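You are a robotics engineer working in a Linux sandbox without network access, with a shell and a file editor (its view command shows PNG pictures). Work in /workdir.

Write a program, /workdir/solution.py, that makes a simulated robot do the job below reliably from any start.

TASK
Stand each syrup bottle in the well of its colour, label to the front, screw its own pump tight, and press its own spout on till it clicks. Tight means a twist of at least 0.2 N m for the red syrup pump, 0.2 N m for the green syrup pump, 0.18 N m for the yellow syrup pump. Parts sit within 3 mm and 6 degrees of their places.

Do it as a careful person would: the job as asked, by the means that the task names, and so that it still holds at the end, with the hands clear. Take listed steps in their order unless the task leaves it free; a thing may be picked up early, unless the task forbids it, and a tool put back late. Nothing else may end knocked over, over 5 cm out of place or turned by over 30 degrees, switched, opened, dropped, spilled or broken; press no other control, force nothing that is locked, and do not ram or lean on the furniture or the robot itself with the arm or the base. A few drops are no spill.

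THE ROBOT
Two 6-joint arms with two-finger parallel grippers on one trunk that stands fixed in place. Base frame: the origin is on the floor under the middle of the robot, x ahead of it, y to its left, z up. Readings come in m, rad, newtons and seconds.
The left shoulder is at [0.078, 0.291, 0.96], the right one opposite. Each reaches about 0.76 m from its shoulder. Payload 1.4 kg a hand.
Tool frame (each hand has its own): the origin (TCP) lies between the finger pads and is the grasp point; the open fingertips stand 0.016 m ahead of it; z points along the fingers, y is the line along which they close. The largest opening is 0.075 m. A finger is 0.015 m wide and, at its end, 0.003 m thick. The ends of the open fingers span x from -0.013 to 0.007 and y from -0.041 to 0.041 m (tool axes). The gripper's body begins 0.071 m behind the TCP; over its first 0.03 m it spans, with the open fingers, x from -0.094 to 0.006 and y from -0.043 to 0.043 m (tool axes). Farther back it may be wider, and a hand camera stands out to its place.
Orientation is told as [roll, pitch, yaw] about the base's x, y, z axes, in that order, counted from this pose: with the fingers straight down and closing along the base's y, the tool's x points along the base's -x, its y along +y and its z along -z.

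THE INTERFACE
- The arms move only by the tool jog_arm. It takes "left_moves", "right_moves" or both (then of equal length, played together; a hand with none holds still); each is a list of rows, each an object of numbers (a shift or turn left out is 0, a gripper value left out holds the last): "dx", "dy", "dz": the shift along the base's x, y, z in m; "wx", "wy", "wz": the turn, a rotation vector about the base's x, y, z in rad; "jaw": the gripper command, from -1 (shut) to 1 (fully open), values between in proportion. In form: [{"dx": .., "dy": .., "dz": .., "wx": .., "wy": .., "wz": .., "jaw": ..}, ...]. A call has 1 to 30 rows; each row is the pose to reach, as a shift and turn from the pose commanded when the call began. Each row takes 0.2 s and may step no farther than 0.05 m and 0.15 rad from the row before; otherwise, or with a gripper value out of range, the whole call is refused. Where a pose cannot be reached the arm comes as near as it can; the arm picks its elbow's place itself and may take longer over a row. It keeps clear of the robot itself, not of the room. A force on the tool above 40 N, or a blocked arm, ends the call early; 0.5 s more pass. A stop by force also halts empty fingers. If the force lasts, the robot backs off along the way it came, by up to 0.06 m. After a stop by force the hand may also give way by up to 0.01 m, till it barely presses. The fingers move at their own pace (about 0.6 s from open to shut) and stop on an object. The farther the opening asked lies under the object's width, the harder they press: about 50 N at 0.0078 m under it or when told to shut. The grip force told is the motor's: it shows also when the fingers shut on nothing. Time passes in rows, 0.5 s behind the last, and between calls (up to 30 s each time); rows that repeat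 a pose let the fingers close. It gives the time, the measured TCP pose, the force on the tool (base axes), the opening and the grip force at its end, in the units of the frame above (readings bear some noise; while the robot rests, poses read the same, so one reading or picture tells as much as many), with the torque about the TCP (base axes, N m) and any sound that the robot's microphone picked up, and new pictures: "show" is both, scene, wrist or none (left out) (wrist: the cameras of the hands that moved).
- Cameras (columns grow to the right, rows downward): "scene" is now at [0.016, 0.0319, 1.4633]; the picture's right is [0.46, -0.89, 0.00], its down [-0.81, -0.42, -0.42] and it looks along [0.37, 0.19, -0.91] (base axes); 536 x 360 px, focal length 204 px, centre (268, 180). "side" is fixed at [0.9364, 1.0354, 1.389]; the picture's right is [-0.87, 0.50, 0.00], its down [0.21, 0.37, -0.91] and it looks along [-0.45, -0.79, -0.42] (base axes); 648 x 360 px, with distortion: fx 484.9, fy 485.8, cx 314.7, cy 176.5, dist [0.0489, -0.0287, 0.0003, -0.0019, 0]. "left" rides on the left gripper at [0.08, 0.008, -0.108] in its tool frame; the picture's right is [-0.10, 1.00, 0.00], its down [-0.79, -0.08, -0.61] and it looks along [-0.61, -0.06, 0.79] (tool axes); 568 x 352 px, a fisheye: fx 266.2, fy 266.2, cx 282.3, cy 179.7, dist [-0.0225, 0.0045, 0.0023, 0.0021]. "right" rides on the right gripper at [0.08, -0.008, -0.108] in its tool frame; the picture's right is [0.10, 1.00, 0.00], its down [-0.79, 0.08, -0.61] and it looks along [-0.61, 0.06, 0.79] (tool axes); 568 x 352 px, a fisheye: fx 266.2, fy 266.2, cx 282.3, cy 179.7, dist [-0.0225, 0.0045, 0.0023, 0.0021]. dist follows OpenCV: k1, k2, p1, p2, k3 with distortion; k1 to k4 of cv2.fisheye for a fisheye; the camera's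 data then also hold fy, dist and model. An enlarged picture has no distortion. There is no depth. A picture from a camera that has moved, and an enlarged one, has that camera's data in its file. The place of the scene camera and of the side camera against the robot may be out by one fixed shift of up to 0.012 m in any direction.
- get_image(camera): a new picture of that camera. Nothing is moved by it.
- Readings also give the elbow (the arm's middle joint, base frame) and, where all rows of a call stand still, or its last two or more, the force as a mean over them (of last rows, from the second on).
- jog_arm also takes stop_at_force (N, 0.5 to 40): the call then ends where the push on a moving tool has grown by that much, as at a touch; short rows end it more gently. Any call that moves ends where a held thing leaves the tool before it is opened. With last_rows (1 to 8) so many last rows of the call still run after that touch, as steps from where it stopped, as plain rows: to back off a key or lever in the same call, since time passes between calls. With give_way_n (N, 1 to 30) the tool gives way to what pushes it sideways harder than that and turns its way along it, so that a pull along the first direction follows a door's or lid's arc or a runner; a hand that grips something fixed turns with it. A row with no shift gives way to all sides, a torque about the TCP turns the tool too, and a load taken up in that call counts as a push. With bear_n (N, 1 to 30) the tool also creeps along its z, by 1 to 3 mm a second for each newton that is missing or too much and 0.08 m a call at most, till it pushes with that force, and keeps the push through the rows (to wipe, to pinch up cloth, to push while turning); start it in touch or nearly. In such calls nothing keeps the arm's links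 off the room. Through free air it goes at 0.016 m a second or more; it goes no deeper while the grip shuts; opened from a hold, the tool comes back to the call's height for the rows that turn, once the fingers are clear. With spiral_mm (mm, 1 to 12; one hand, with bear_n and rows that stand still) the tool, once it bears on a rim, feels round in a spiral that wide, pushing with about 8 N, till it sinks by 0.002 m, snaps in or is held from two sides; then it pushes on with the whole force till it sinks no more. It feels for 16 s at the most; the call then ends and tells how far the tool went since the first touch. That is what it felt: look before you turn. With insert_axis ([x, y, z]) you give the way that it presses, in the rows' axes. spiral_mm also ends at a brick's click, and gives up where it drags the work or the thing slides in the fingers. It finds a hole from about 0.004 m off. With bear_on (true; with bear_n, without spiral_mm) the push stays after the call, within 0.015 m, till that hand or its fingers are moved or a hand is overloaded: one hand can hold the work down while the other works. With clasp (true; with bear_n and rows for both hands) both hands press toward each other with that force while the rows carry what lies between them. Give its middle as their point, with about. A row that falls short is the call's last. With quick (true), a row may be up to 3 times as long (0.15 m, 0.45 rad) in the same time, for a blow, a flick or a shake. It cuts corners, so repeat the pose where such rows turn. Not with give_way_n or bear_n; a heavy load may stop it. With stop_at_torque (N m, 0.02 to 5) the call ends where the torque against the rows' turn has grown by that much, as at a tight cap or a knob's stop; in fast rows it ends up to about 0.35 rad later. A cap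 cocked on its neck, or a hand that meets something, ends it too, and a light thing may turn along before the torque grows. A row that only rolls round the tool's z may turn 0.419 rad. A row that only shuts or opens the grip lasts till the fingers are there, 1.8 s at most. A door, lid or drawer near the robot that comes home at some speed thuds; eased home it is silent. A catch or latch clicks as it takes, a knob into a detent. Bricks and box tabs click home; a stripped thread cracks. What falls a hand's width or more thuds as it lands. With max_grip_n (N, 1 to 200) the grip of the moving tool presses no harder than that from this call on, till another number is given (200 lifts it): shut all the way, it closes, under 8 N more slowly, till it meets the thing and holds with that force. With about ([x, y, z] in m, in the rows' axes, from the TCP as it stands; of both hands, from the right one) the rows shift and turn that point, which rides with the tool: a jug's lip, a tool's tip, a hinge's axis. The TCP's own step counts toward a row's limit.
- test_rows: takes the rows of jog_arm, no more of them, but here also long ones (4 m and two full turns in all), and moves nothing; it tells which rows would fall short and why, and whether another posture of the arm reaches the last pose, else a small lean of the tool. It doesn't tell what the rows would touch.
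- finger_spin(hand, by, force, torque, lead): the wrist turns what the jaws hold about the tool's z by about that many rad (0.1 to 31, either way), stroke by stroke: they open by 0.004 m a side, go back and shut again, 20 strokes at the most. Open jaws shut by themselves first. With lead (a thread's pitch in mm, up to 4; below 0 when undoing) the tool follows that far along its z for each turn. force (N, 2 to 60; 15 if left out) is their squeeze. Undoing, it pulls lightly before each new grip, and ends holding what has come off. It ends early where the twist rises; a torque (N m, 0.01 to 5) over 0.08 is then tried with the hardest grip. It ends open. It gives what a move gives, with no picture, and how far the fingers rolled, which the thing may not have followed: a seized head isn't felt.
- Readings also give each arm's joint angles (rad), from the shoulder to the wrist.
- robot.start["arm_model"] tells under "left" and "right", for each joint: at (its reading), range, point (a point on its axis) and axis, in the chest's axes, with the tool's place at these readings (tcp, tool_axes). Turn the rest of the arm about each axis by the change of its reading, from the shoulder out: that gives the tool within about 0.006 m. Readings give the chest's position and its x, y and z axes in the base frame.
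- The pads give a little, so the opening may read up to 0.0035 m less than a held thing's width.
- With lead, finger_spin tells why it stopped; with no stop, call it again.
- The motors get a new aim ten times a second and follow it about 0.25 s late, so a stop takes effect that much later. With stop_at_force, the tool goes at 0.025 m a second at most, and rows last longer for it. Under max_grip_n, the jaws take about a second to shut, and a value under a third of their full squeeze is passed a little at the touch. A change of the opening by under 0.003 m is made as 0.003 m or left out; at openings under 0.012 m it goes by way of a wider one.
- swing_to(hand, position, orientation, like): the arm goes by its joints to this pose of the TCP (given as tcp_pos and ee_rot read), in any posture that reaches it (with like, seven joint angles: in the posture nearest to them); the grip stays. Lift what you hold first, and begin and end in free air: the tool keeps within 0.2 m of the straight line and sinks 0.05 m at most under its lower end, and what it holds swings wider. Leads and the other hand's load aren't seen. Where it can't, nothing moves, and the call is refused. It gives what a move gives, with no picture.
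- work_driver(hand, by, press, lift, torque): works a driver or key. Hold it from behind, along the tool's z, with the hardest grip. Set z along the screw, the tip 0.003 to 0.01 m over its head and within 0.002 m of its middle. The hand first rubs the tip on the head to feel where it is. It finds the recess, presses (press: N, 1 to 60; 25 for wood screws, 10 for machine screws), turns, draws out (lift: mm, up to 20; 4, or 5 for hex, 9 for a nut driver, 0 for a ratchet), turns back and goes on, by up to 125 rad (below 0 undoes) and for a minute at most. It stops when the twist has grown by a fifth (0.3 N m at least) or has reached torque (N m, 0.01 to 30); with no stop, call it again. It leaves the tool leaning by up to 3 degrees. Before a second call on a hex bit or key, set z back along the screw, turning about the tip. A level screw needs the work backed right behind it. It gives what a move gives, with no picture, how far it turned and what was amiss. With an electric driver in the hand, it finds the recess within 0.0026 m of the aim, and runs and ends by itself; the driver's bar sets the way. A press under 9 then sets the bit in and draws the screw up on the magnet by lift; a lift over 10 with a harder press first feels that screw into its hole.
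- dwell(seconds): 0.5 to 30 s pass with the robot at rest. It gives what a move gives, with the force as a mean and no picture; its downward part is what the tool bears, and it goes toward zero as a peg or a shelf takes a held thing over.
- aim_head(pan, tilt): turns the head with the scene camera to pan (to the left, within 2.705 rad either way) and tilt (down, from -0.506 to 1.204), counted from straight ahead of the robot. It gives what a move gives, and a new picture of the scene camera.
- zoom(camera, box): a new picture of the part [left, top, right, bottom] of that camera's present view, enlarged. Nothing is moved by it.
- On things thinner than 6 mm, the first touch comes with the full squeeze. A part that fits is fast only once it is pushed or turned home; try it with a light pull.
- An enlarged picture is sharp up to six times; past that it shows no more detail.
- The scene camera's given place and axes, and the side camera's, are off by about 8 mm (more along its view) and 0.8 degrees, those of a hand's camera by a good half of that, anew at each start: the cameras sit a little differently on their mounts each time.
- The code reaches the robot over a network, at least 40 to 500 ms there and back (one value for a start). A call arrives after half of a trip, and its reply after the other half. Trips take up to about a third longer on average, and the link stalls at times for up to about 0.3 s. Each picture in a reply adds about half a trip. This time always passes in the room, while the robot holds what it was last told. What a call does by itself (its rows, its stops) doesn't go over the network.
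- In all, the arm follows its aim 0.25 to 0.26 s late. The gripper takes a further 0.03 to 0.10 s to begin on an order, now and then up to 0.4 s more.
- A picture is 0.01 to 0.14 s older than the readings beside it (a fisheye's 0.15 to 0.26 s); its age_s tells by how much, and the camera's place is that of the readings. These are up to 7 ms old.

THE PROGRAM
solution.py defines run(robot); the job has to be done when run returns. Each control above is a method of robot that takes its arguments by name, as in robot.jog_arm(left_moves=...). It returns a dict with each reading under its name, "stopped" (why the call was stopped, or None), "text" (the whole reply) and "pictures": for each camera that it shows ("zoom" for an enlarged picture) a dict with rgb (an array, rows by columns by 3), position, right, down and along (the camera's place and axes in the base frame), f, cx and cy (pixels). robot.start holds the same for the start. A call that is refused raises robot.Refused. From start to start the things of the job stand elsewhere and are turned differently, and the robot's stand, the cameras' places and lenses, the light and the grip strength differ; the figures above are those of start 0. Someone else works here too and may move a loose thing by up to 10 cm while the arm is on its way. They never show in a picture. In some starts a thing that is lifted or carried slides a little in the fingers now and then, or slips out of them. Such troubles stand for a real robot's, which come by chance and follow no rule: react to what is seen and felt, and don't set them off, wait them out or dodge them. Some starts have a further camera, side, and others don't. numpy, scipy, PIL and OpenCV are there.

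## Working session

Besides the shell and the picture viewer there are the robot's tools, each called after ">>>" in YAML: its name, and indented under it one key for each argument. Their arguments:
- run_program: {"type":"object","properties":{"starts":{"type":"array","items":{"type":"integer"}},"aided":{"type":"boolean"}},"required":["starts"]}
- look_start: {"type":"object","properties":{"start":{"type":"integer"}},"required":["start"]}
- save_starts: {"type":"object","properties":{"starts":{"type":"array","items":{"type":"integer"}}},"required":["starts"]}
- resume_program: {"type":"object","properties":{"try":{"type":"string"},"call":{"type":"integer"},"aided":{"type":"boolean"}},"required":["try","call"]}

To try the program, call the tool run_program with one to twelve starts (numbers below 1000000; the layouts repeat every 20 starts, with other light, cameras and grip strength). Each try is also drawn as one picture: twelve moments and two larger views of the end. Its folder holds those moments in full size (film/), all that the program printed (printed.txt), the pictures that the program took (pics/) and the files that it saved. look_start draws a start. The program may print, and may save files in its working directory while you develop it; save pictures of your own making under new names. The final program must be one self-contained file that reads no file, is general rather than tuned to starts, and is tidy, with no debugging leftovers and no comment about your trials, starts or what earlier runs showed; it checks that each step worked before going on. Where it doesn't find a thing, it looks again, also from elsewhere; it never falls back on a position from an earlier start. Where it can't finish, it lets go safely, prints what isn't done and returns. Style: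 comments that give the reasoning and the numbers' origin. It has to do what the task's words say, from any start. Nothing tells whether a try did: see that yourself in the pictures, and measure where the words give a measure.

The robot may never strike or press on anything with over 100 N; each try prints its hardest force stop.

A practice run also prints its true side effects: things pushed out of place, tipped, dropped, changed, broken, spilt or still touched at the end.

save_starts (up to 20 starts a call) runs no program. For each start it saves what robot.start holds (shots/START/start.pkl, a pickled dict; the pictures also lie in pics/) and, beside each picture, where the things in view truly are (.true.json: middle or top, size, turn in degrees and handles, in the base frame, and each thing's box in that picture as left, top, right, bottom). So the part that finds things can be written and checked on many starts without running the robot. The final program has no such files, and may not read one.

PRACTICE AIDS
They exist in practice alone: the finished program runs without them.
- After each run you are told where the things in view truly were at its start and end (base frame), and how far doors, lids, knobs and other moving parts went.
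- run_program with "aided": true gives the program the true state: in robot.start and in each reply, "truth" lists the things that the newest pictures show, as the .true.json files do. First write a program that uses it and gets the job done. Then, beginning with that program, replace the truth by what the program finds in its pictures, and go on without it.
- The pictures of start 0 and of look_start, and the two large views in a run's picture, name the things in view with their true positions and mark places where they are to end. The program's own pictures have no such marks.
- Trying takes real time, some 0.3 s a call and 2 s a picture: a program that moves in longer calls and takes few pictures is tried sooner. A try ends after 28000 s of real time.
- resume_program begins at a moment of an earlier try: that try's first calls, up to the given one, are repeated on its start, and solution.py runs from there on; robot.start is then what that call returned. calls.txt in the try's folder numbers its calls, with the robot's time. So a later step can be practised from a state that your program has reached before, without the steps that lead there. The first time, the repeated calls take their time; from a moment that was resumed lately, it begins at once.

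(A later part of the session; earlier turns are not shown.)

```bash
cd /workdir; cat src/f_plan.py src/g_hands.py
```

```text
# ---------------------------------------------------------------- planning

LOOK_BACK = 90 * MM     # the first look at a thing is taken from this far behind its grip
LEAST_GAP = 2 * MM
LEAST_ROOM = 5 * DEG
RELAY_COST = 6          # what one more setting down is worth, against the costs of `strain`

Leg = namedtuple("Leg", "arm grip rest")
Rest = namedtuple("Rest", "pose seat")


class Setback(Exception):
    """A step has not worked."""


def hand_axes(azimuth, tilt):
    """The hand facing along the azimuth, its fingers tilted that way from straight down."""
    return turn(azimuth * UP) @ turn([0, -tilt, 0]) @ FINGERS_DOWN


def azimuth_of(hand):
    return np.arctan2(-hand[0, 1], hand[1, 1])


def grip_on(kind, azimuth, tilt, lean=0.0):
    """The tool's pose in the frame of the thing that it grips."""
    axes = turn(lean * heading(azimuth)) @ hand_axes(azimuth, tilt)
    return frame(KINDS[kind].pads * UP, axes) @ frame(-PAD)


def backed(poses, distance):
    return poses @ frame([0, 0, -distance])


def strain(arm, hands, opening, columns, lift=0.0):
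    """How awkward it is to come to each of these tool poses; infinite where it can't be done."""
    stations = [hands, backed(hands, LOOK_BACK / 2), backed(hands, LOOK_BACK)]
    room = np.min([arm.room(poses) for poses in stations + [frame(lift * UP) @ hands]], axis=0)
    cost = np.full(len(hands), np.inf)
    able = room > LEAST_ROOM
    gap = np.min([gaps(columns, poses[able], hand_balls(opening)) for poses in stations], axis=0)
    tilt = np.arccos(np.clip(-hands[able, 2, 2], -1, 1))
    # Near 25 degrees of tilt the camera sees a thing best, from the side and a little from above.
    cost[able] = (3 * np.exp((LEAST_ROOM - room[able]) / (5 * DEG))
                  + 3 * np.exp((LEAST_GAP - gap) / (6 * MM)).sum(1)
                  + ((tilt - 25 * DEG) / (20 * DEG)) ** 2
                  + np.where(gap.min(1) < LEAST_GAP, np.inf, 0))
    return cost


def first_leg(arms, thing, goals, rests, columns):
    """The next carry on the cheapest way to one of the goals, with up to two rests between.

    A rest lets the other arm take the thing over, or the same arm take it from another side.
    """
    kind = KINDS[thing.kind]
    ways = list(itertools.product(kind.headings, kind.tilts))
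    grips = np.array([[grip_on(thing.kind, *np.radians([*way, lean])) for way in ways]
                      for lean in kind.leans])

    def costs(poses, choices):
        """Indexed by pose, and by arm and way together."""
        hands = (np.array(poses)[:, None] @ choices).reshape(-1, 4, 4)
        return np.hstack([strain(arm, hands, kind.width + GAP, columns, kind.lift)
                          .reshape(len(poses), -1) for arm in arms])

    leaning = np.vstack([costs([thing.pose], choices) + abs(lean) / 4
                         for lean, choices in zip(kind.leans, grips)])
    taking, ending = leaning.min(0), costs([goal.pose for goal in goals], grips[0])
    places, onward = goals, ending
    if rests and (taking + ending).min() > RELAY_COST:
        resting = costs([rest.pose for rest in rests], grips[0])
        places = goals + rests
        for _ in range(2):
            rest_of_way = (resting + onward.min(0)).min(1, keepdims=True)
            onward = np.vstack([ending, resting + RELAY_COST + rest_of_way])
    total = taking + onward
    if not np.isfinite(total.min()):
        raise Setback(f"no arm can take {thing} to its place")
    place, way = np.unravel_index(total.argmin(), total.shape)
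    grip = grips[leaning[:, way].argmin(), way % len(ways)]
    return Leg(arms[way // len(ways)], grip, places[place])


def route(arm, goal, columns, balls):
    """A way through free air: up, across and down, as low and as straight as is clear."""
    ends = arm.pose, goal

    def facing(pose):
        """The hand's azimuth, counted from the arm's own so that it never wraps round."""
        out = pose[:2, 3] - arm.base[:2]
        own = np.arctan2(out[1], out[0])
        return own + wrap(azimuth_of(pose) - own)

    def via(pose, height, inward):
        out = unit((pose[:3, 3] - arm.base) * [1, 1, 0])
        return frame(max(height - pose[2, 3], 0) * UP - inward * out) @ pose

    swung = facing(goal) - facing(ends[0])
    # A column that is near at either end may stay as near on the way.
    wanted = np.minimum(gaps(columns, np.array(ends), balls).min(0) - MM, 18 * MM)
    best, best_cost = None, np.inf
    for rise, inward in itertools.product(np.arange(-0.06, 0.2, 0.02), np.arange(0, 0.13, 0.04)):
        height = max(pose[2, 3] for pose in ends) + rise
        first, last = (via(pose, height, inward) for pose in ends)
        halves = [nudged(pose, np.r_[0, 0, 0, sign * swung / 2 * UP])
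                  for pose, sign in ((first, 1), (last, -1))]
        path = [ends[0], first, nudged(halves[0], offset(*halves) / 2), last, goal]
        poses = np.array(between(path, 10 * MM, 4 * DEG))
        lacking = (wanted - gaps(columns, poses, balls).min(0)).max(initial=0)
        cost = lacking / (10 * MM) + sum(apart(a, b)[0] for a, b in zip(path, path[1:]))
        reachable = arm.room(poses).min() > min(arm.room(np.array(ends)).min() - DEG, 2 * DEG)
        if reachable and lacking < 12 * MM and cost < best_cost:
            best, best_cost = path[1:], cost
    if best is None:
        raise Setback(f"the {arm.side} arm has no free way")
    return best
# ---------------------------------------------------------------- looking, taking and carrying

GOOD = 0.5      # the share of an outline that must lie on edges for a thing to count as found
SQUEEZE = 45    # N


class Lost(Setback):
    """A thing is not where it was thought to be."""


def level(pose):
    return upright(pose[:3, 3], yaw_of(pose))


class Hands:
    def __init__(self, robot):
        self.robot = robot
        self.arms = [Arm(robot, side) for side in ("left", "right")]
        self.things = []

    def columns(self, but=None):
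        return [c for thing in self.things if thing is not but for c in thing.columns()]

    def travel(self, arm, goal, **options):
        balls = hand_balls(max(arm.opening, options.get("opening", 0)))
        if arm.load:
            points = carry(arm.hold, arm.load.points[::6])
            balls = np.vstack([balls, np.c_[points, np.zeros(len(points))]])
        stopped = arm.move(route(arm, goal, self.columns(arm.load), balls), **options)
        if stopped:
            raise Setback(f"the {arm.side} arm was stopped: {stopped}")

    def park(self, arm):
        side = np.sign(arm.base[1])
        home = frame([0.22, 0.5 * side, 1.0], hand_axes(40 * DEG * side, 15 * DEG))
        if apart(arm.pose, home)[0] > 0.05:
            self.travel(arm, home, pace=45 * MM)

    def calibrate(self, arm):
        """Finds how the hand's camera sits, from where it sees its own fingers."""
        side = np.sign(arm.base[1])
        arm.move([frame([0.34, 0.28 * side, 0.98], hand_axes(0, 5 * DEG))])
        expected = inverse(arm.camera)
        fits = []
        for opening in (60 * MM, 40 * MM):
            arm.grip(opening)
            shape = finger_shape(arm.opening)
            view = arm.view(carry(arm.pose, np.vstack([p.points for p in shape[::2]])), 14 * MM)
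            fits.append(view.find(shape, expected,
                                  freedom(0.4 * DEG, 0.4 * DEG, 4 * MM, 4 * MM, arm.camera[:3, 3])))
        arm.camera = inverse(nudged(fits[0].pose, offset(fits[0].pose, fits[1].pose) / 2))

    def fit(self, view, eye, group, free, tries=3000):
        """Fits things as one body, less what other things hide of them from a camera at `eye`."""
        thing = group[0]
        distance = np.linalg.norm(thing.middle - eye[:3, 3])
        shape = []
        for other in self.things:
            pose, rise = inverse(thing.pose) @ other.pose, 3 * len(other.supports())
            if other in group:
                shape += placed(other.shape, pose, rise=rise)
            elif other not in thing.supports() + [arm.load for arm in self.arms] and (
                    thing in other.supports() or other.kind != "stand"
                    and np.linalg.norm(other.spots - eye[:3, 3], axis=1).min() < distance):
                shape += placed(other.shape, pose, "cover", 20)
        return view.find(shape, inverse(eye) @ thing.pose, free, tries)

    def picture(self, arm, things, margin):
        """A view of these things and of the load, with the fingers and the load masked."""
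        spots = [thing.spots for thing in things]
        if arm.load:
            spots.append(carry(arm.pose @ arm.hold, arm.load.points))
        view = arm.view(np.vstack(spots), margin)
        view.hide(finger_shape(arm.opening), inverse(arm.camera))
        return view

    def check_load(self, arm, view):
        """Measures how the load lies in the fingers, and masks it in the picture."""
        load = arm.load
        # Between flat pads a thing can slide and swing, but hardly shift or lean sideways.
        swung = 0.5 * DEG if load.seat else 2.5 * DEG
        free = freedom((0.6 * DEG, swung), {"bottle": DEG, "pump": 0, "spout": 3 * DEG}[load.kind],
                       (2.5 * MM, 0.6 * MM), 2.5 * MM, KINDS[load.kind].pads * UP,
                       azimuth_of(inverse(arm.hold)))
        # Against a thing of its own colour the load has no edges to go by.
        shape = load.shape
        for other in self.things:
            if other.colour == load.colour and other is not load:
                shape += placed([p for p in other.shape if p.paint == load.colour],
                                inverse(arm.pose @ arm.hold) @ other.pose, "cover", 20)
        fit = view.find(shape, inverse(arm.camera) @ arm.hold, free)
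        if fit.score < GOOD:
            raise Setback(f"{load} is not seen in the fingers")
        arm.hold = arm.camera @ fit.pose
        view.hide(load.shape, fit.pose)

    def look(self, arm, thing, first=False):
        """Measures where the hand is against a thing, and how its load lies.

        Gives the pose at which the thing was seen. For a thing on the stand that is told against
        the stand, so it shows how the thing is seated.
        """
        def sight(group, margin, lean, yaw, across, height, tries=3000):
            view = self.picture(arm, group, margin)
            if arm.load and group[0] is thing:
                self.check_load(arm, view)
            elif arm.load:
                view.hide(arm.load.shape, inverse(arm.camera) @ arm.hold, 3 * MM)
            eye, guide = arm.pose @ arm.camera, group[0]
            free = freedom(lean, yaw * (guide.kind != "pump"), across, height, guide.points.mean(0))
            fit = self.fit(view, eye, group, free, tries)
            if fit.score < GOOD:
                raise Lost(f"{guide} is not where it was")
            arm.locate(guide.pose @ inverse(fit.pose) @ inverse(arm.camera))
            return eye @ fit.pose

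        # After a long way the reading may be out by 25 mm and 6 degrees; after a short one the
        # joints' play may still have added half of that.
        loose = ((35 * MM, 2.5 * DEG, 4 * DEG, 11 * MM, 8 * MM, 12000) if first else
                 (22 * MM, 1.2 * DEG, 2 * DEG, 5 * MM, 5 * MM, 6000))
        base = ([thing] + thing.supports())[-1]
        if base.kind != "stand":
            return sight([thing], *loose)
        # The long stand tells the hand's turn and distance best; a thing in it has a little play.
        seen = sight([base] + [other for other in self.things if base in other.supports()], *loose)
        if thing is not base:
            seen = sight([thing], 14 * MM, 0.3 * DEG, 2 * DEG, 0.8 * MM, 2 * MM)
        return seen

    def approach(self, arm, thing, grip):
        """Brings the open fingers to either side of a thing, looking twice on the way."""
        for other in self.arms:
            if other is not arm:
                self.park(other)
        self.travel(arm, backed(thing.pose @ grip, LOOK_BACK), opening=KINDS[thing.kind].width + GAP)
        self.look(arm, thing, first=True)
        arm.move([backed(thing.pose @ grip, LOOK_BACK / 2)], 15 * MM)
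        self.look(arm, thing)
        for distance in (10 * MM, 0):
            if arm.move([backed(thing.pose @ grip, distance)], 10 * MM, stop_at_force=12):
                raise Lost(f"the fingers met something on the way to {thing}")
        self.look(arm, thing)
        arm.settle(thing.pose @ grip)

    def take(self, arm, thing, grip):
        kind = KINDS[thing.kind]
        self.approach(arm, thing, grip)
        hold = inverse(arm.pose) @ thing.pose
        arm.grip(0, max_grip_n=SQUEEZE)
        # The pads centre the thing and square it to themselves.
        hold[:3, :3] = swing(hold[:3, 2], hold[:3, 2] * [1, 0, 1]) @ hold[:3, :3]
        hold[1, 3] = 0
        if abs(arm.opening - kind.width) > 4 * MM:
            raise Setback(f"the fingers have missed {thing}")
        arm.load, arm.hold, thing.seat = thing, hold, None
        arm.move([raised(arm.pose, kind.lift)], 10 * MM)
        self.check_load(arm, self.picture(arm, [], 18 * MM))

    def let_go(self, arm, seat):
        thing = arm.load
        thing.pose, thing.seat, arm.load = level(arm.pose @ arm.hold), seat, None
        arm.grip(KINDS[thing.kind].width + GAP)
        arm.move([backed(arm.pose, LOOK_BACK)], 15 * MM)

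    def line_up(self, arm, seat, stations):
        """Brings the load toward its seat by these poses, with a look at each."""
        self.travel(arm, stations[0] @ inverse(arm.hold))
        self.look(arm, seat, first=True)
        for station in stations[1:]:
            arm.move([station @ inverse(arm.hold)], 3 * MM)
            self.look(arm, seat)

    def into_well(self, arm, rest):
        """Lowers a bottle into its well, one corner first.

        The well leaves less than 1 mm of play, which the arm can't hit. A leaning bottle's lowest
        corner goes in with room to spare; it is drawn into the well's corner, and there set upright.
        """
        def pose(corner, lean, inset, depth):
            foot = corner * BOTTLE_WIDTH / 2
            leaning = turn(lean * DEG * unit(np.cross(UP, corner)))
            return (rest.pose @ frame(foot - corner * inset * MM + (WELL_DEPTH - depth * MM) * UP, leaning)
                    @ frame(-foot))

        def ease(corner):
            hand = (pose(corner, 13, -3, 6) @ inverse(arm.hold))[None]
            gap = gaps(self.columns(arm.load), hand, hand_balls(arm.opening)).min()
            return min(arm.room(hand)[0] / (10 * DEG), gap / (10 * MM), 1) - corner @ away

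        def follow(*stages):
            return arm.move([pose(corner, *stage) @ inverse(arm.hold) for stage in stages], 1.5 * MM,
                            touching=True, stop_at_force=12)

        away = 0.1 * heading(azimuth_of(inverse(arm.hold)))
        corner = max(box((-1, 1), (-1, 1), (0,)), key=ease)
        self.line_up(arm, rest.seat, [pose(corner, 13, *at) for at in ((15, -28), (15, -10), (8.5, -3))])
        log('off', (inverse(pose(corner, 13, 8.5, -3)) @ arm.pose @ arm.hold)[:3,3]*1e3, corner)
        for st in [[(13, 3.5, 1), (13, -3.4, 6.5)], [(6, -3.4, 12)], [(0, 0, 18)], [(0,0,31)]]:
            r=follow(*st)
            log('off', st[-1], (inverse(pose(corner, *st[-1])) @ arm.pose @ arm.hold)[:3,3]*1e3, arm.force, r and r[:20])
            if r: break
```

```bash
cd /workdir; cat dev/harness.py dev/lib.py dev/t10.py; echo ------; cat dev/x4.py; echo -----; cat dev/x10.py dev/x9.py; echo ----; cat dev/fv.py
```

```text
# ======== development harness (not part of the final program)
import pickle, time, traceback, os, sys
from PIL import Image
np.set_printoptions(precision=2, suppress=True, linewidth=200)
LOG = open("log.txt", "w")
TRUTH = {}
N = [0]
def log(*a): print(*a, file=LOG, flush=True)
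class Spy:
    def __init__(s, robot):
        s.r = robot; s.start = robot.start; s.Refused = robot.Refused; s.t = 0
        for t in s.start.get("truth") or []: TRUTH[t["name"]] = t
    def __getattr__(s, name):
        def call(**k):
            r = getattr(s.r, name)(**k); N[0] += 1; s.t = r.get("time_s", s.t); s.last = r
            for t in r.get("truth") or []: TRUTH[t["name"]] = t
            for h in ("left", "right"):
                if h + "_moves" in k:
                    rows = k[h + "_moves"]
                    log(f"  #{N[0]} t{s.t:.0f} {h[0]} n{len(rows)} to", np.array([rows[-1][x] for x in ("dx","dy","dz")]) * 1e3, np.array([rows[-1][x] for x in ("wx","wy","wz")]) / DEG,
                        {a: b for a, b in k.items() if "moves" not in a} or "", "at", np.array(r[h + "_tcp_pos"]) * 1e3, "w%.1f" % (r[h + "_grip_width"] * 1e3), "F", r[h + "_force"], "T", r[h + "_ft_torque"], r["stopped"] or "",
                        {a: b for a, b in r.items() if "sound" in a or "heard" in a} or "")
            return r
        return call
FITS = []
_find = View.find
def find_(self, shape, expected, free, tries=3000):
    t0 = time.process_time(); f = _find(self, shape, expected, free, tries)
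    who = sys._getframe(1); name = who.f_code.co_name + " " + str(who.f_locals.get("thing") or who.f_locals.get("load") or "")
    d = inverse(expected) @ f.pose if f.pose is not None else np.eye(4)
    log(f"  fit{len(FITS)} #{N[0]} {name} f{self.focal:.0f} score {f.score:.2f} shown {f.shown:.2f} m {f.merit:.2f} d", d[:3, 3] * 1e3, turn_vector(d) / DEG, "%.2fs" % (time.process_time() - t0))
    FITS.append((N[0], name, [tuple(p) for p in shape], expected, free, tries, tuple(f), np.packbits(self.open)))
    PICS[N[0]] = self.picture_
    return f
PICS = {}
_init = View.__init__
def init_(self, picture):
    _init(self, picture); self.picture_ = dict(picture, rgb=cv2.imencode(".png", picture["rgb"])[1])
View.find, View.__init__ = find_, init_
def true_pose(t):
    n = t['name']; c = np.array(t['centre']); y = (t['yaw'] + 90) * DEG
    if 'stand' in n: return upright([c[0], c[1], 0.767], y)
    if 'bottle' in n: return upright(c - [0, 0, 0.06], y)
    if 'spout' in n: return upright(c - [0, 0, 0.011] + 0.0145 * heading(y), y)
    return upright(c + [0, 0, 0.026], y)
def true_things():
    th = {}
    for n, t in TRUTH.items():
        c = n.split()[0]
        if 'stand' in n: th['stand'] = Thing('stand', None, true_pose(t))
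        elif n.split()[-1] in KINDS:
            k = n.split()[-1]; th[k, c] = Thing(k, c, true_pose(t))
    d = th['pump', 'red'].pose[:3, 3] - th['pump', 'green'].pose[:3, 3]
    th['rack'] = Thing('rack', None, upright(th['pump', 'yellow'].pose[:3, 3], np.arctan2(d[1], d[0])))
    for c in COLOURS: th['pump', c].seat = th['rack']
    return th
def tell(word):
    for n, t in TRUTH.items():
        if word in n: log("  TRUE", n, t.get("centre"), t.get("yaw"), t.get("tilt"), t.get("foot_top_z"), {k: v for k, v in t.items() if k not in "name centre yaw tilt foot_top_z box size".split()} or "")
_run = globals().get("experiment") or run
def run(robot):
    try: _run(Spy(robot))
    except Exception:
        log(traceback.format_exc()); print("CRASH", traceback.format_exc()[-300:])
    finally: pickle.dump((FITS, PICS), open("fits.pkl", "wb"))
def resumed(robot, n):
    now = robot.start
    robot.start = dict(pickle.load(open(f'/workdir/shots/{n}/start.pkl', 'rb')))
    H = Hands(robot)
    for a in H.arms: a.note(now); a.command = a.reading
    return H
def sounds(robot): return [l for l in robot.last['text'].split('\n') if not l.startswith(('left', 'right', 'chest', 'head', 'time'))], [k for k in robot.last if not k.startswith(('left', 'right', 'chest', 'head', 'time','text','stopped','pict','truth'))]
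import glob,pickle,json,time
from PIL import Image
for _f in sorted(glob.glob('/workdir/src/[a-y]_*.py')): exec(compile(open(_f).read(),_f,'exec'))
np.set_printoptions(precision=4,suppress=True,linewidth=200)
def draw(v,items,txt='',sc=1):
    im=np.clip(v.rgb,0,255).astype(np.uint8).copy(); im[v.open==0]//=2
    if sc!=1: im=cv2.resize(im,None,fx=sc,fy=sc,interpolation=cv2.INTER_CUBIC)
    for sh,T in items:
        if T is None: continue
        for u in v.edges(sh,T,np.linalg.norm(T[:3,3])/v.focal*7/sc)[1]:
            if abs(u).max()<5000: cv2.circle(im,tuple(np.round(((u+.5)*sc-.5)*16).astype(int)),12,(0,0,255),-1,cv2.LINE_AA,4)
    cv2.putText(im,txt,(4,18),0,0.6,(255,0,255),2)
    return im
def grid(ims,cols,sc=1,out='/workdir/tmp/a.png'):
    h=max(i.shape[0] for i in ims);w=max(i.shape[1] for i in ims)
    W=np.zeros((h*((len(ims)+cols-1)//cols),w*min(cols,len(ims)),3),np.uint8)
    for k,i in enumerate(ims): W[k//cols*h:k//cols*h+i.shape[0],k%cols*w:k%cols*w+i.shape[1]]=i
    Image.fromarray(cv2.resize(W,None,fx=sc,fy=sc,interpolation=cv2.INTER_AREA)).save(out)
def true_pose(t):
    n=t['name']; c=np.array(t['centre']); y=(t['yaw']+90)*DEG
    if 'stand' in n: return upright([c[0],c[1],0.767],y)
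    if 'bottle' in n: return upright(c-[0,0,0.06],y)
    if 'spout' in n: return upright(c-[0,0,0.011]+0.0145*heading(y)*0,y)
    return upright(c+[0,0,0.0255],y)
def shape_of(n):
    c=n.split()[0]
    return stand_shape() if 'stand' in n else bottle_shape(c) if 'bottle' in n else spout_shape(c) if 'spout' in n else pump_shape(c)
def pic(run,n):
    j=json.load(open(f'/workdir/runs/{run}/pics/{n}.json')); j['rgb']=np.array(Image.open(f'/workdir/runs/{run}/pics/{n}.png').convert('RGB')); return j
from lib import *
from kin import truth
class R: pass
TABLE=0.73
def world(s):
    T=truth(s); th={}
    for n,t in T.items():
        c=n.split()[0]; P=true_pose(t)
        if 'stand' in n: th['stand']=Thing('stand',None,P)
        elif 'tray' in n: continue
        elif 'bottle' in n: th['bottle',c]=Thing('bottle',c,P)
        elif 'spout' in n: th['spout',c]=Thing('spout',c,P@frame([0.0145,0,0]))
        else: th['pump',c]=Thing('pump',c,P)
    d=th['pump','red'].pose[:3,3]-th['pump','green'].pose[:3,3]
    th['rack']=Thing('rack',None,upright(th['pump','yellow'].pose[:3,3],np.arctan2(d[1],d[0])))
    for c in COLOURS: th['pump',c].seat=th['rack']
    return th
for s in range(20):
    r=R(); r.start=pickle.load(open(f'../shots/{s}/start.pkl','rb')); arms=[Arm(r,'left'),Arm(r,'right')]
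    try: th=world(s); [th[k,c] for k in KINDS for c in COLOURS]
    except KeyError as e: print(s,'missing',e); continue
    out=[];t0=time.time()
    for kind in KINDS:
        order=sorted(COLOURS,key=lambda c:-np.linalg.norm((th['stand'].pose@well(c))[:2,3]-[0.06,-0.3 if kind=='pump' else 0]))
        for c in order:
            t=th[kind,c]; W=th['stand'].pose@well(c)
            cols=[k for o in th.values() if o is not t for k in o.columns()]
            if kind=='bottle': goals=[Rest(W,th['stand'])]
            if kind=='pump': goals=[Rest(W@upright(0.108*UP,y*DEG),th['bottle',c]) for y in range(0,360,15)]
            if kind=='spout': goals=[Rest(raised(W,0.139),th['pump',c])]
            if kind=='pump': rests=[Rest(th['bottle',o].pose@upright(0.108*UP,y*DEG),th['bottle',o]) for y in range(0,360,15) for o in COLOURS if o!=c and th['pump',o].seat is th['rack']]
            else:
                sp=np.array([frame([x,y,0.73]) for x in np.arange(0.34,0.56,0.04) for y in np.arange(-0.2,0.45,0.04)])
                sp=sp[gaps(cols,sp,np.zeros((1,4))).min(1)>0.045]
                rests=[Rest(p@upright((0,0,0),y*DEG),None) for p in sp for y in range(0,360,30)]
            txt=''
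            for k in range(4):
                try: leg=first_leg(arms,t,goals,rests,cols)
                except Setback as e: txt+='FAIL'; t.pose,t.seat=goals[0]; break
                txt+=leg.arm.side[0].upper()+'%d'%round(np.arccos(min(1,-leg.grip[2,2]))/DEG)
                t.pose,t.seat=leg.rest
                if any(leg.rest is g for g in goals): break
            out.append(c[0]+':'+txt)
    print(s,' '.join(out),'%.1fs'%(time.time()-t0),flush=True)
------
def experiment(robot):
    H=Hands(robot); 
    for arm in H.arms:
        H.calibrate(arm); H.park(arm)
    robot.aim_head(pan=0.2,tilt=1.0)
    th=true_things(); H.things=list(th.values()); stand=th['stand']
    def rel(): return inverse(leg.rest.pose)@arm.pose@arm.hold
    def off(tag=''): log('off',tag,rel()[:3,3]*1e3,turn_vector(rel())/DEG,arm.force)
    def at(h,x=0,y=0): return leg.rest.pose@frame(np.array([x,y,h])*MM)@inverse(arm.hold)
    c='yellow'
    b=th['bottle',c]
    leg=first_leg(H.arms,b,[Rest(stand.pose@well(c),stand)],[],H.columns(b)); arm=leg.arm
    H.take(arm,b,leg.grip)
    H.into_well(arm,leg.rest); b.seat=stand
    H.look(arm,stand); off('end')
    H.let_go(arm,stand); b.pose=leg.rest.pose
    H.look(arm,b,first=True); tell(c+' syrup bottle'); log((inverse(leg.rest.pose)@b.pose)[:3,3]*1e3)
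    p=th['pump',c]
    leg=first_leg(H.arms,p,[Rest(b.pose@upright(0.114*UP,y*DEG),b) for y in range(0,360,15)],[],H.columns(p)); arm=leg.arm
    H.take(arm,p,leg.grip)
    H.line_up(arm,b,[raised(leg.rest.pose,h) for h in (0.126,0.113,0.106)]); p.seat=b
    for h in (35,14,9,5,2,-1,-4):
        r=arm.move([at(h)],8*MM if h>10 else 1*MM,stop_at_force=8,touching=h<8)
        if h in (35,14,9) or r: H.look(arm,b)
        off(h)
        if r: break
    H.let_go(arm,b)
    H.look(arm,p,first=True); tell('yellow syrup'); log((inverse(b.pose)@p.pose)[:3,3]*1e3)
    # strokes
    cols=H.columns(p); az=np.arange(-180,180,5)*DEG; P0=frame(p.pose[:3,3])
    for a in H.arms:
        for tilt in (0,10,20,30,40):
            hs=np.array([P0@grip_on('pump',z,tilt*DEG) for z in az])
            ok=(a.room(hs)>5*DEG)&(gaps(cols,hs,hand_balls(0.05)).min(1)>0.004)
            log(a.side,tilt,''.join('.#'[int(k)] for k in ok))
    tilt=20*DEG; mid=np.arctan2(*(p.pose[:2,3]-arm.base[:2])[::-1])
    def hand(z,dz=0): return frame(p.pose[:3,3]+dz*UP)@grip_on('pump',mid+z*DEG,tilt)
    H.approach(arm,p,inverse(p.pose)@hand(35))
    limit=0.25
    for k in range(16):
        arm.grip(0,max_grip_n=45)
        for z0,z1 in ((35,0),(0,-35)):
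            r=arm.move([hand(z,-1.5*MM) for z in np.linspace(z0,z1,8)[1:]],20*MM,touching=True,stop_at_torque=limit)
            log('stroke',k,limit,'az %.1f'%(wrap(azimuth_of(arm.pose)-mid)/DEG),(inverse(hand(wrap(azimuth_of(arm.pose)-mid)/DEG))@arm.pose)[:3,3]*1e3,arm.force,arm.torque,r and r[:90],[l for l in robot.last['text'].split('\n') if 'sound' in l or 'hear' in l or 'micro' in l])
            if r: limit*=1.4; break
        z=wrap(azimuth_of(arm.pose)-mid)/DEG
        arm.grip(0.046)
        arm.move([hand(z) for z in np.linspace(z,35,8)])
        H.look(arm,p); tell('yellow syrup pump'); log((inverse(b.pose)@p.pose)[:3,3]*1e3)
        arm.move([hand(35)],2*MM)
        if limit>2: break
-----
def experiment(robot):
    H=resumed(robot,0); arm=H.arms[1]
    arm.move([backed(arm.pose,0.09)])
    for arm in H.arms[::-1]:
        H.calibrate(arm); H.park(arm)
    robot.aim_head(pan=0.2,tilt=1.0)
    th=true_things(); H.things=list(th.values()); stand=th['stand']; c='yellow'
    th['rack'].pose=upright([0.447,-0.192,0.833],0)
    b=th['bottle',c]; p=th['pump',c]; s=th['spout',c]; b.seat=stand; p.seat=b; b.pose=stand.pose@well(c); p.pose=raised(b.pose,0.105)
    def rel(): return inverse(leg.rest.pose)@arm.pose@arm.hold
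    def off(tag=''): log('off',tag,(rel()[:3,3]*1e3)@turn(azimuth_of(inverse(leg.rest.pose)@arm.pose)*UP),turn_vector(rel())/DEG,arm.force,arm.torque)
    def at(h,x=0,y=0): return leg.rest.pose@frame(np.array([x,y,h])*MM)@inverse(arm.hold)
    def shift(h,pace,**k):
        goal=leg.rest.pose[:3,3]+h*MM*UP
        aim=arm.command.copy(); aim[:3,3]+=goal-(arm.pose@arm.hold)[:3,3]
        return arm.jog(between([arm.command,aim],pace,0.1)+[aim]*3,**k)['stopped']
    leg=first_leg(H.arms,s,[Rest(raised(p.pose,34*MM)@upright((0,0,0),y*DEG),p) for y in range(0,360,30)],[],H.columns(s)); arm=leg.arm; log(arm.side,leg.grip)
    H.take(arm,s,leg.grip)
    H.line_up(arm,p,[raised(leg.rest.pose,h*MM) for h in (40,28)])
    for k in range(4):
        for h in (19,12.5):
            shift(h,2*MM); H.look(arm,p); off(h)
        shift(0,1*MM); H.look(arm,p); off('in')
        if rel()[2,3]<4*MM: break
        shift(24,2*MM); H.look(arm,p)
    line=arm.reading; base=nudged(arm.reading,arm.lag)
    for F in range(8,40,4):
        aim=arm.leaning(base,-F*UP)
        arm.jog(between([arm.command,aim],1*MM,0.1)+[aim]*2); snd=sounds(robot)
        seen=H.look(arm,p); off(F); log('off    pump',(inverse(p.pose)@seen)[:3,3]*1e3,'drift',offset(line,arm.reading)*[1e3,1e3,1e3,57,57,57],snd)
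        if snd[0] or snd[1] or arm.force[2]>32: break
    arm.jog(between([arm.command,base],2*MM,0.1)+[base]*2); H.look(arm,p); off('eased')
    H.let_go(arm,p); s.pose=leg.rest.pose; seen=H.look(arm,s,True); log('off',(inverse(p.pose)@seen)[:3,3]*1e3); tell('yellow')
def experiment(robot):
    H=resumed(robot,0); arm=H.arms[1]
    arm.move([backed(arm.pose,0.09)])
    for arm in H.arms[::-1]:
        H.calibrate(arm); H.park(arm)
    robot.aim_head(pan=0.2,tilt=1.0)
    th=true_things(); H.things=list(th.values()); stand=th['stand']; c='yellow'
    th['rack'].pose=upright([0.447,-0.192,0.833],0)
    b=th['bottle',c]; p=th['pump',c]; s=th['spout',c]; b.seat=stand; p.seat=b; b.pose=stand.pose@well(c); p.pose=raised(b.pose,0.105)
    def rel(): return inverse(leg.rest.pose)@arm.pose@arm.hold
    def off(tag=''): log('off',tag,(rel()[:3,3]*1e3)@turn(azimuth_of(inverse(leg.rest.pose)@arm.pose)*UP),turn_vector(rel())/DEG,arm.force,arm.torque)
    def at(h,x=0,y=0): return leg.rest.pose@frame(np.array([x,y,h])*MM)@inverse(arm.hold)
    def shift(h,pace,**k):
        goal=leg.rest.pose[:3,3]+h*MM*UP
        aim=arm.command.copy(); aim[:3,3]+=goal-(arm.pose@arm.hold)[:3,3]
        return arm.jog(between([arm.command,aim],pace,0.1)+[aim]*3,**k)['stopped']
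    leg=first_leg(H.arms,s,[Rest(raised(p.pose,34*MM)@upright((0,0,0),y*DEG),p) for y in range(0,360,30)],[],H.columns(s)); arm=leg.arm; log(arm.side,leg.grip)
    H.take(arm,s,leg.grip)
    H.line_up(arm,p,[raised(leg.rest.pose,h*MM) for h in (40,28)])
    for k in range(5):
        for h in (19,12.5):
            shift(h,2*MM); H.look(arm,p); off(h)
        shift(6,1*MM); off('felt'); log(sounds(robot)); H.look(arm,p); off('seen')
        arm.move([at(26)],2*MM); H.look(arm,p)
----
# fv.py RUN fit indices... : draws the fits
from lib import *
import sys,os
def load(run): return pickle.load(open(glob.glob(f'/workdir/runs/{run}*/fits.pkl')[0],'rb'))
def view_of(F,P,i):
    n,name,sh,E,free,tries,f,op=F[i]; p=dict(P[n]); p['rgb']=cv2.imdecode(p['rgb'],1); v=View(p); v.open=np.unpackbits(op)[:v.open.size].reshape(v.open.shape)
    return v,name,[Piece(*x) for x in sh],E,free,tries,Fit(*(tuple(f)+(0,))[:4])
if __name__=='__main__':
    F,P=load(sys.argv[1]); ims=[]; a=sys.argv[2:]; idx=[]
    for x in a: idx+=list(range(int(x.split('-')[0]),int(x.split('-')[-1])+1))
    for i in idx:
        if i>=len(F): break
        v,name,sh,E,free,tries,f=view_of(F,P,i)
        ims.append(draw(v,[(sh,f.pose if f.pose is not None else E)],f'{i} {name} {f.score:.2f}'))
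    n=len(ims); grid(ims,min(n,3) if n<=6 else 4,1 if n<=3 else 0.8 if n<=6 else 0.62)
```

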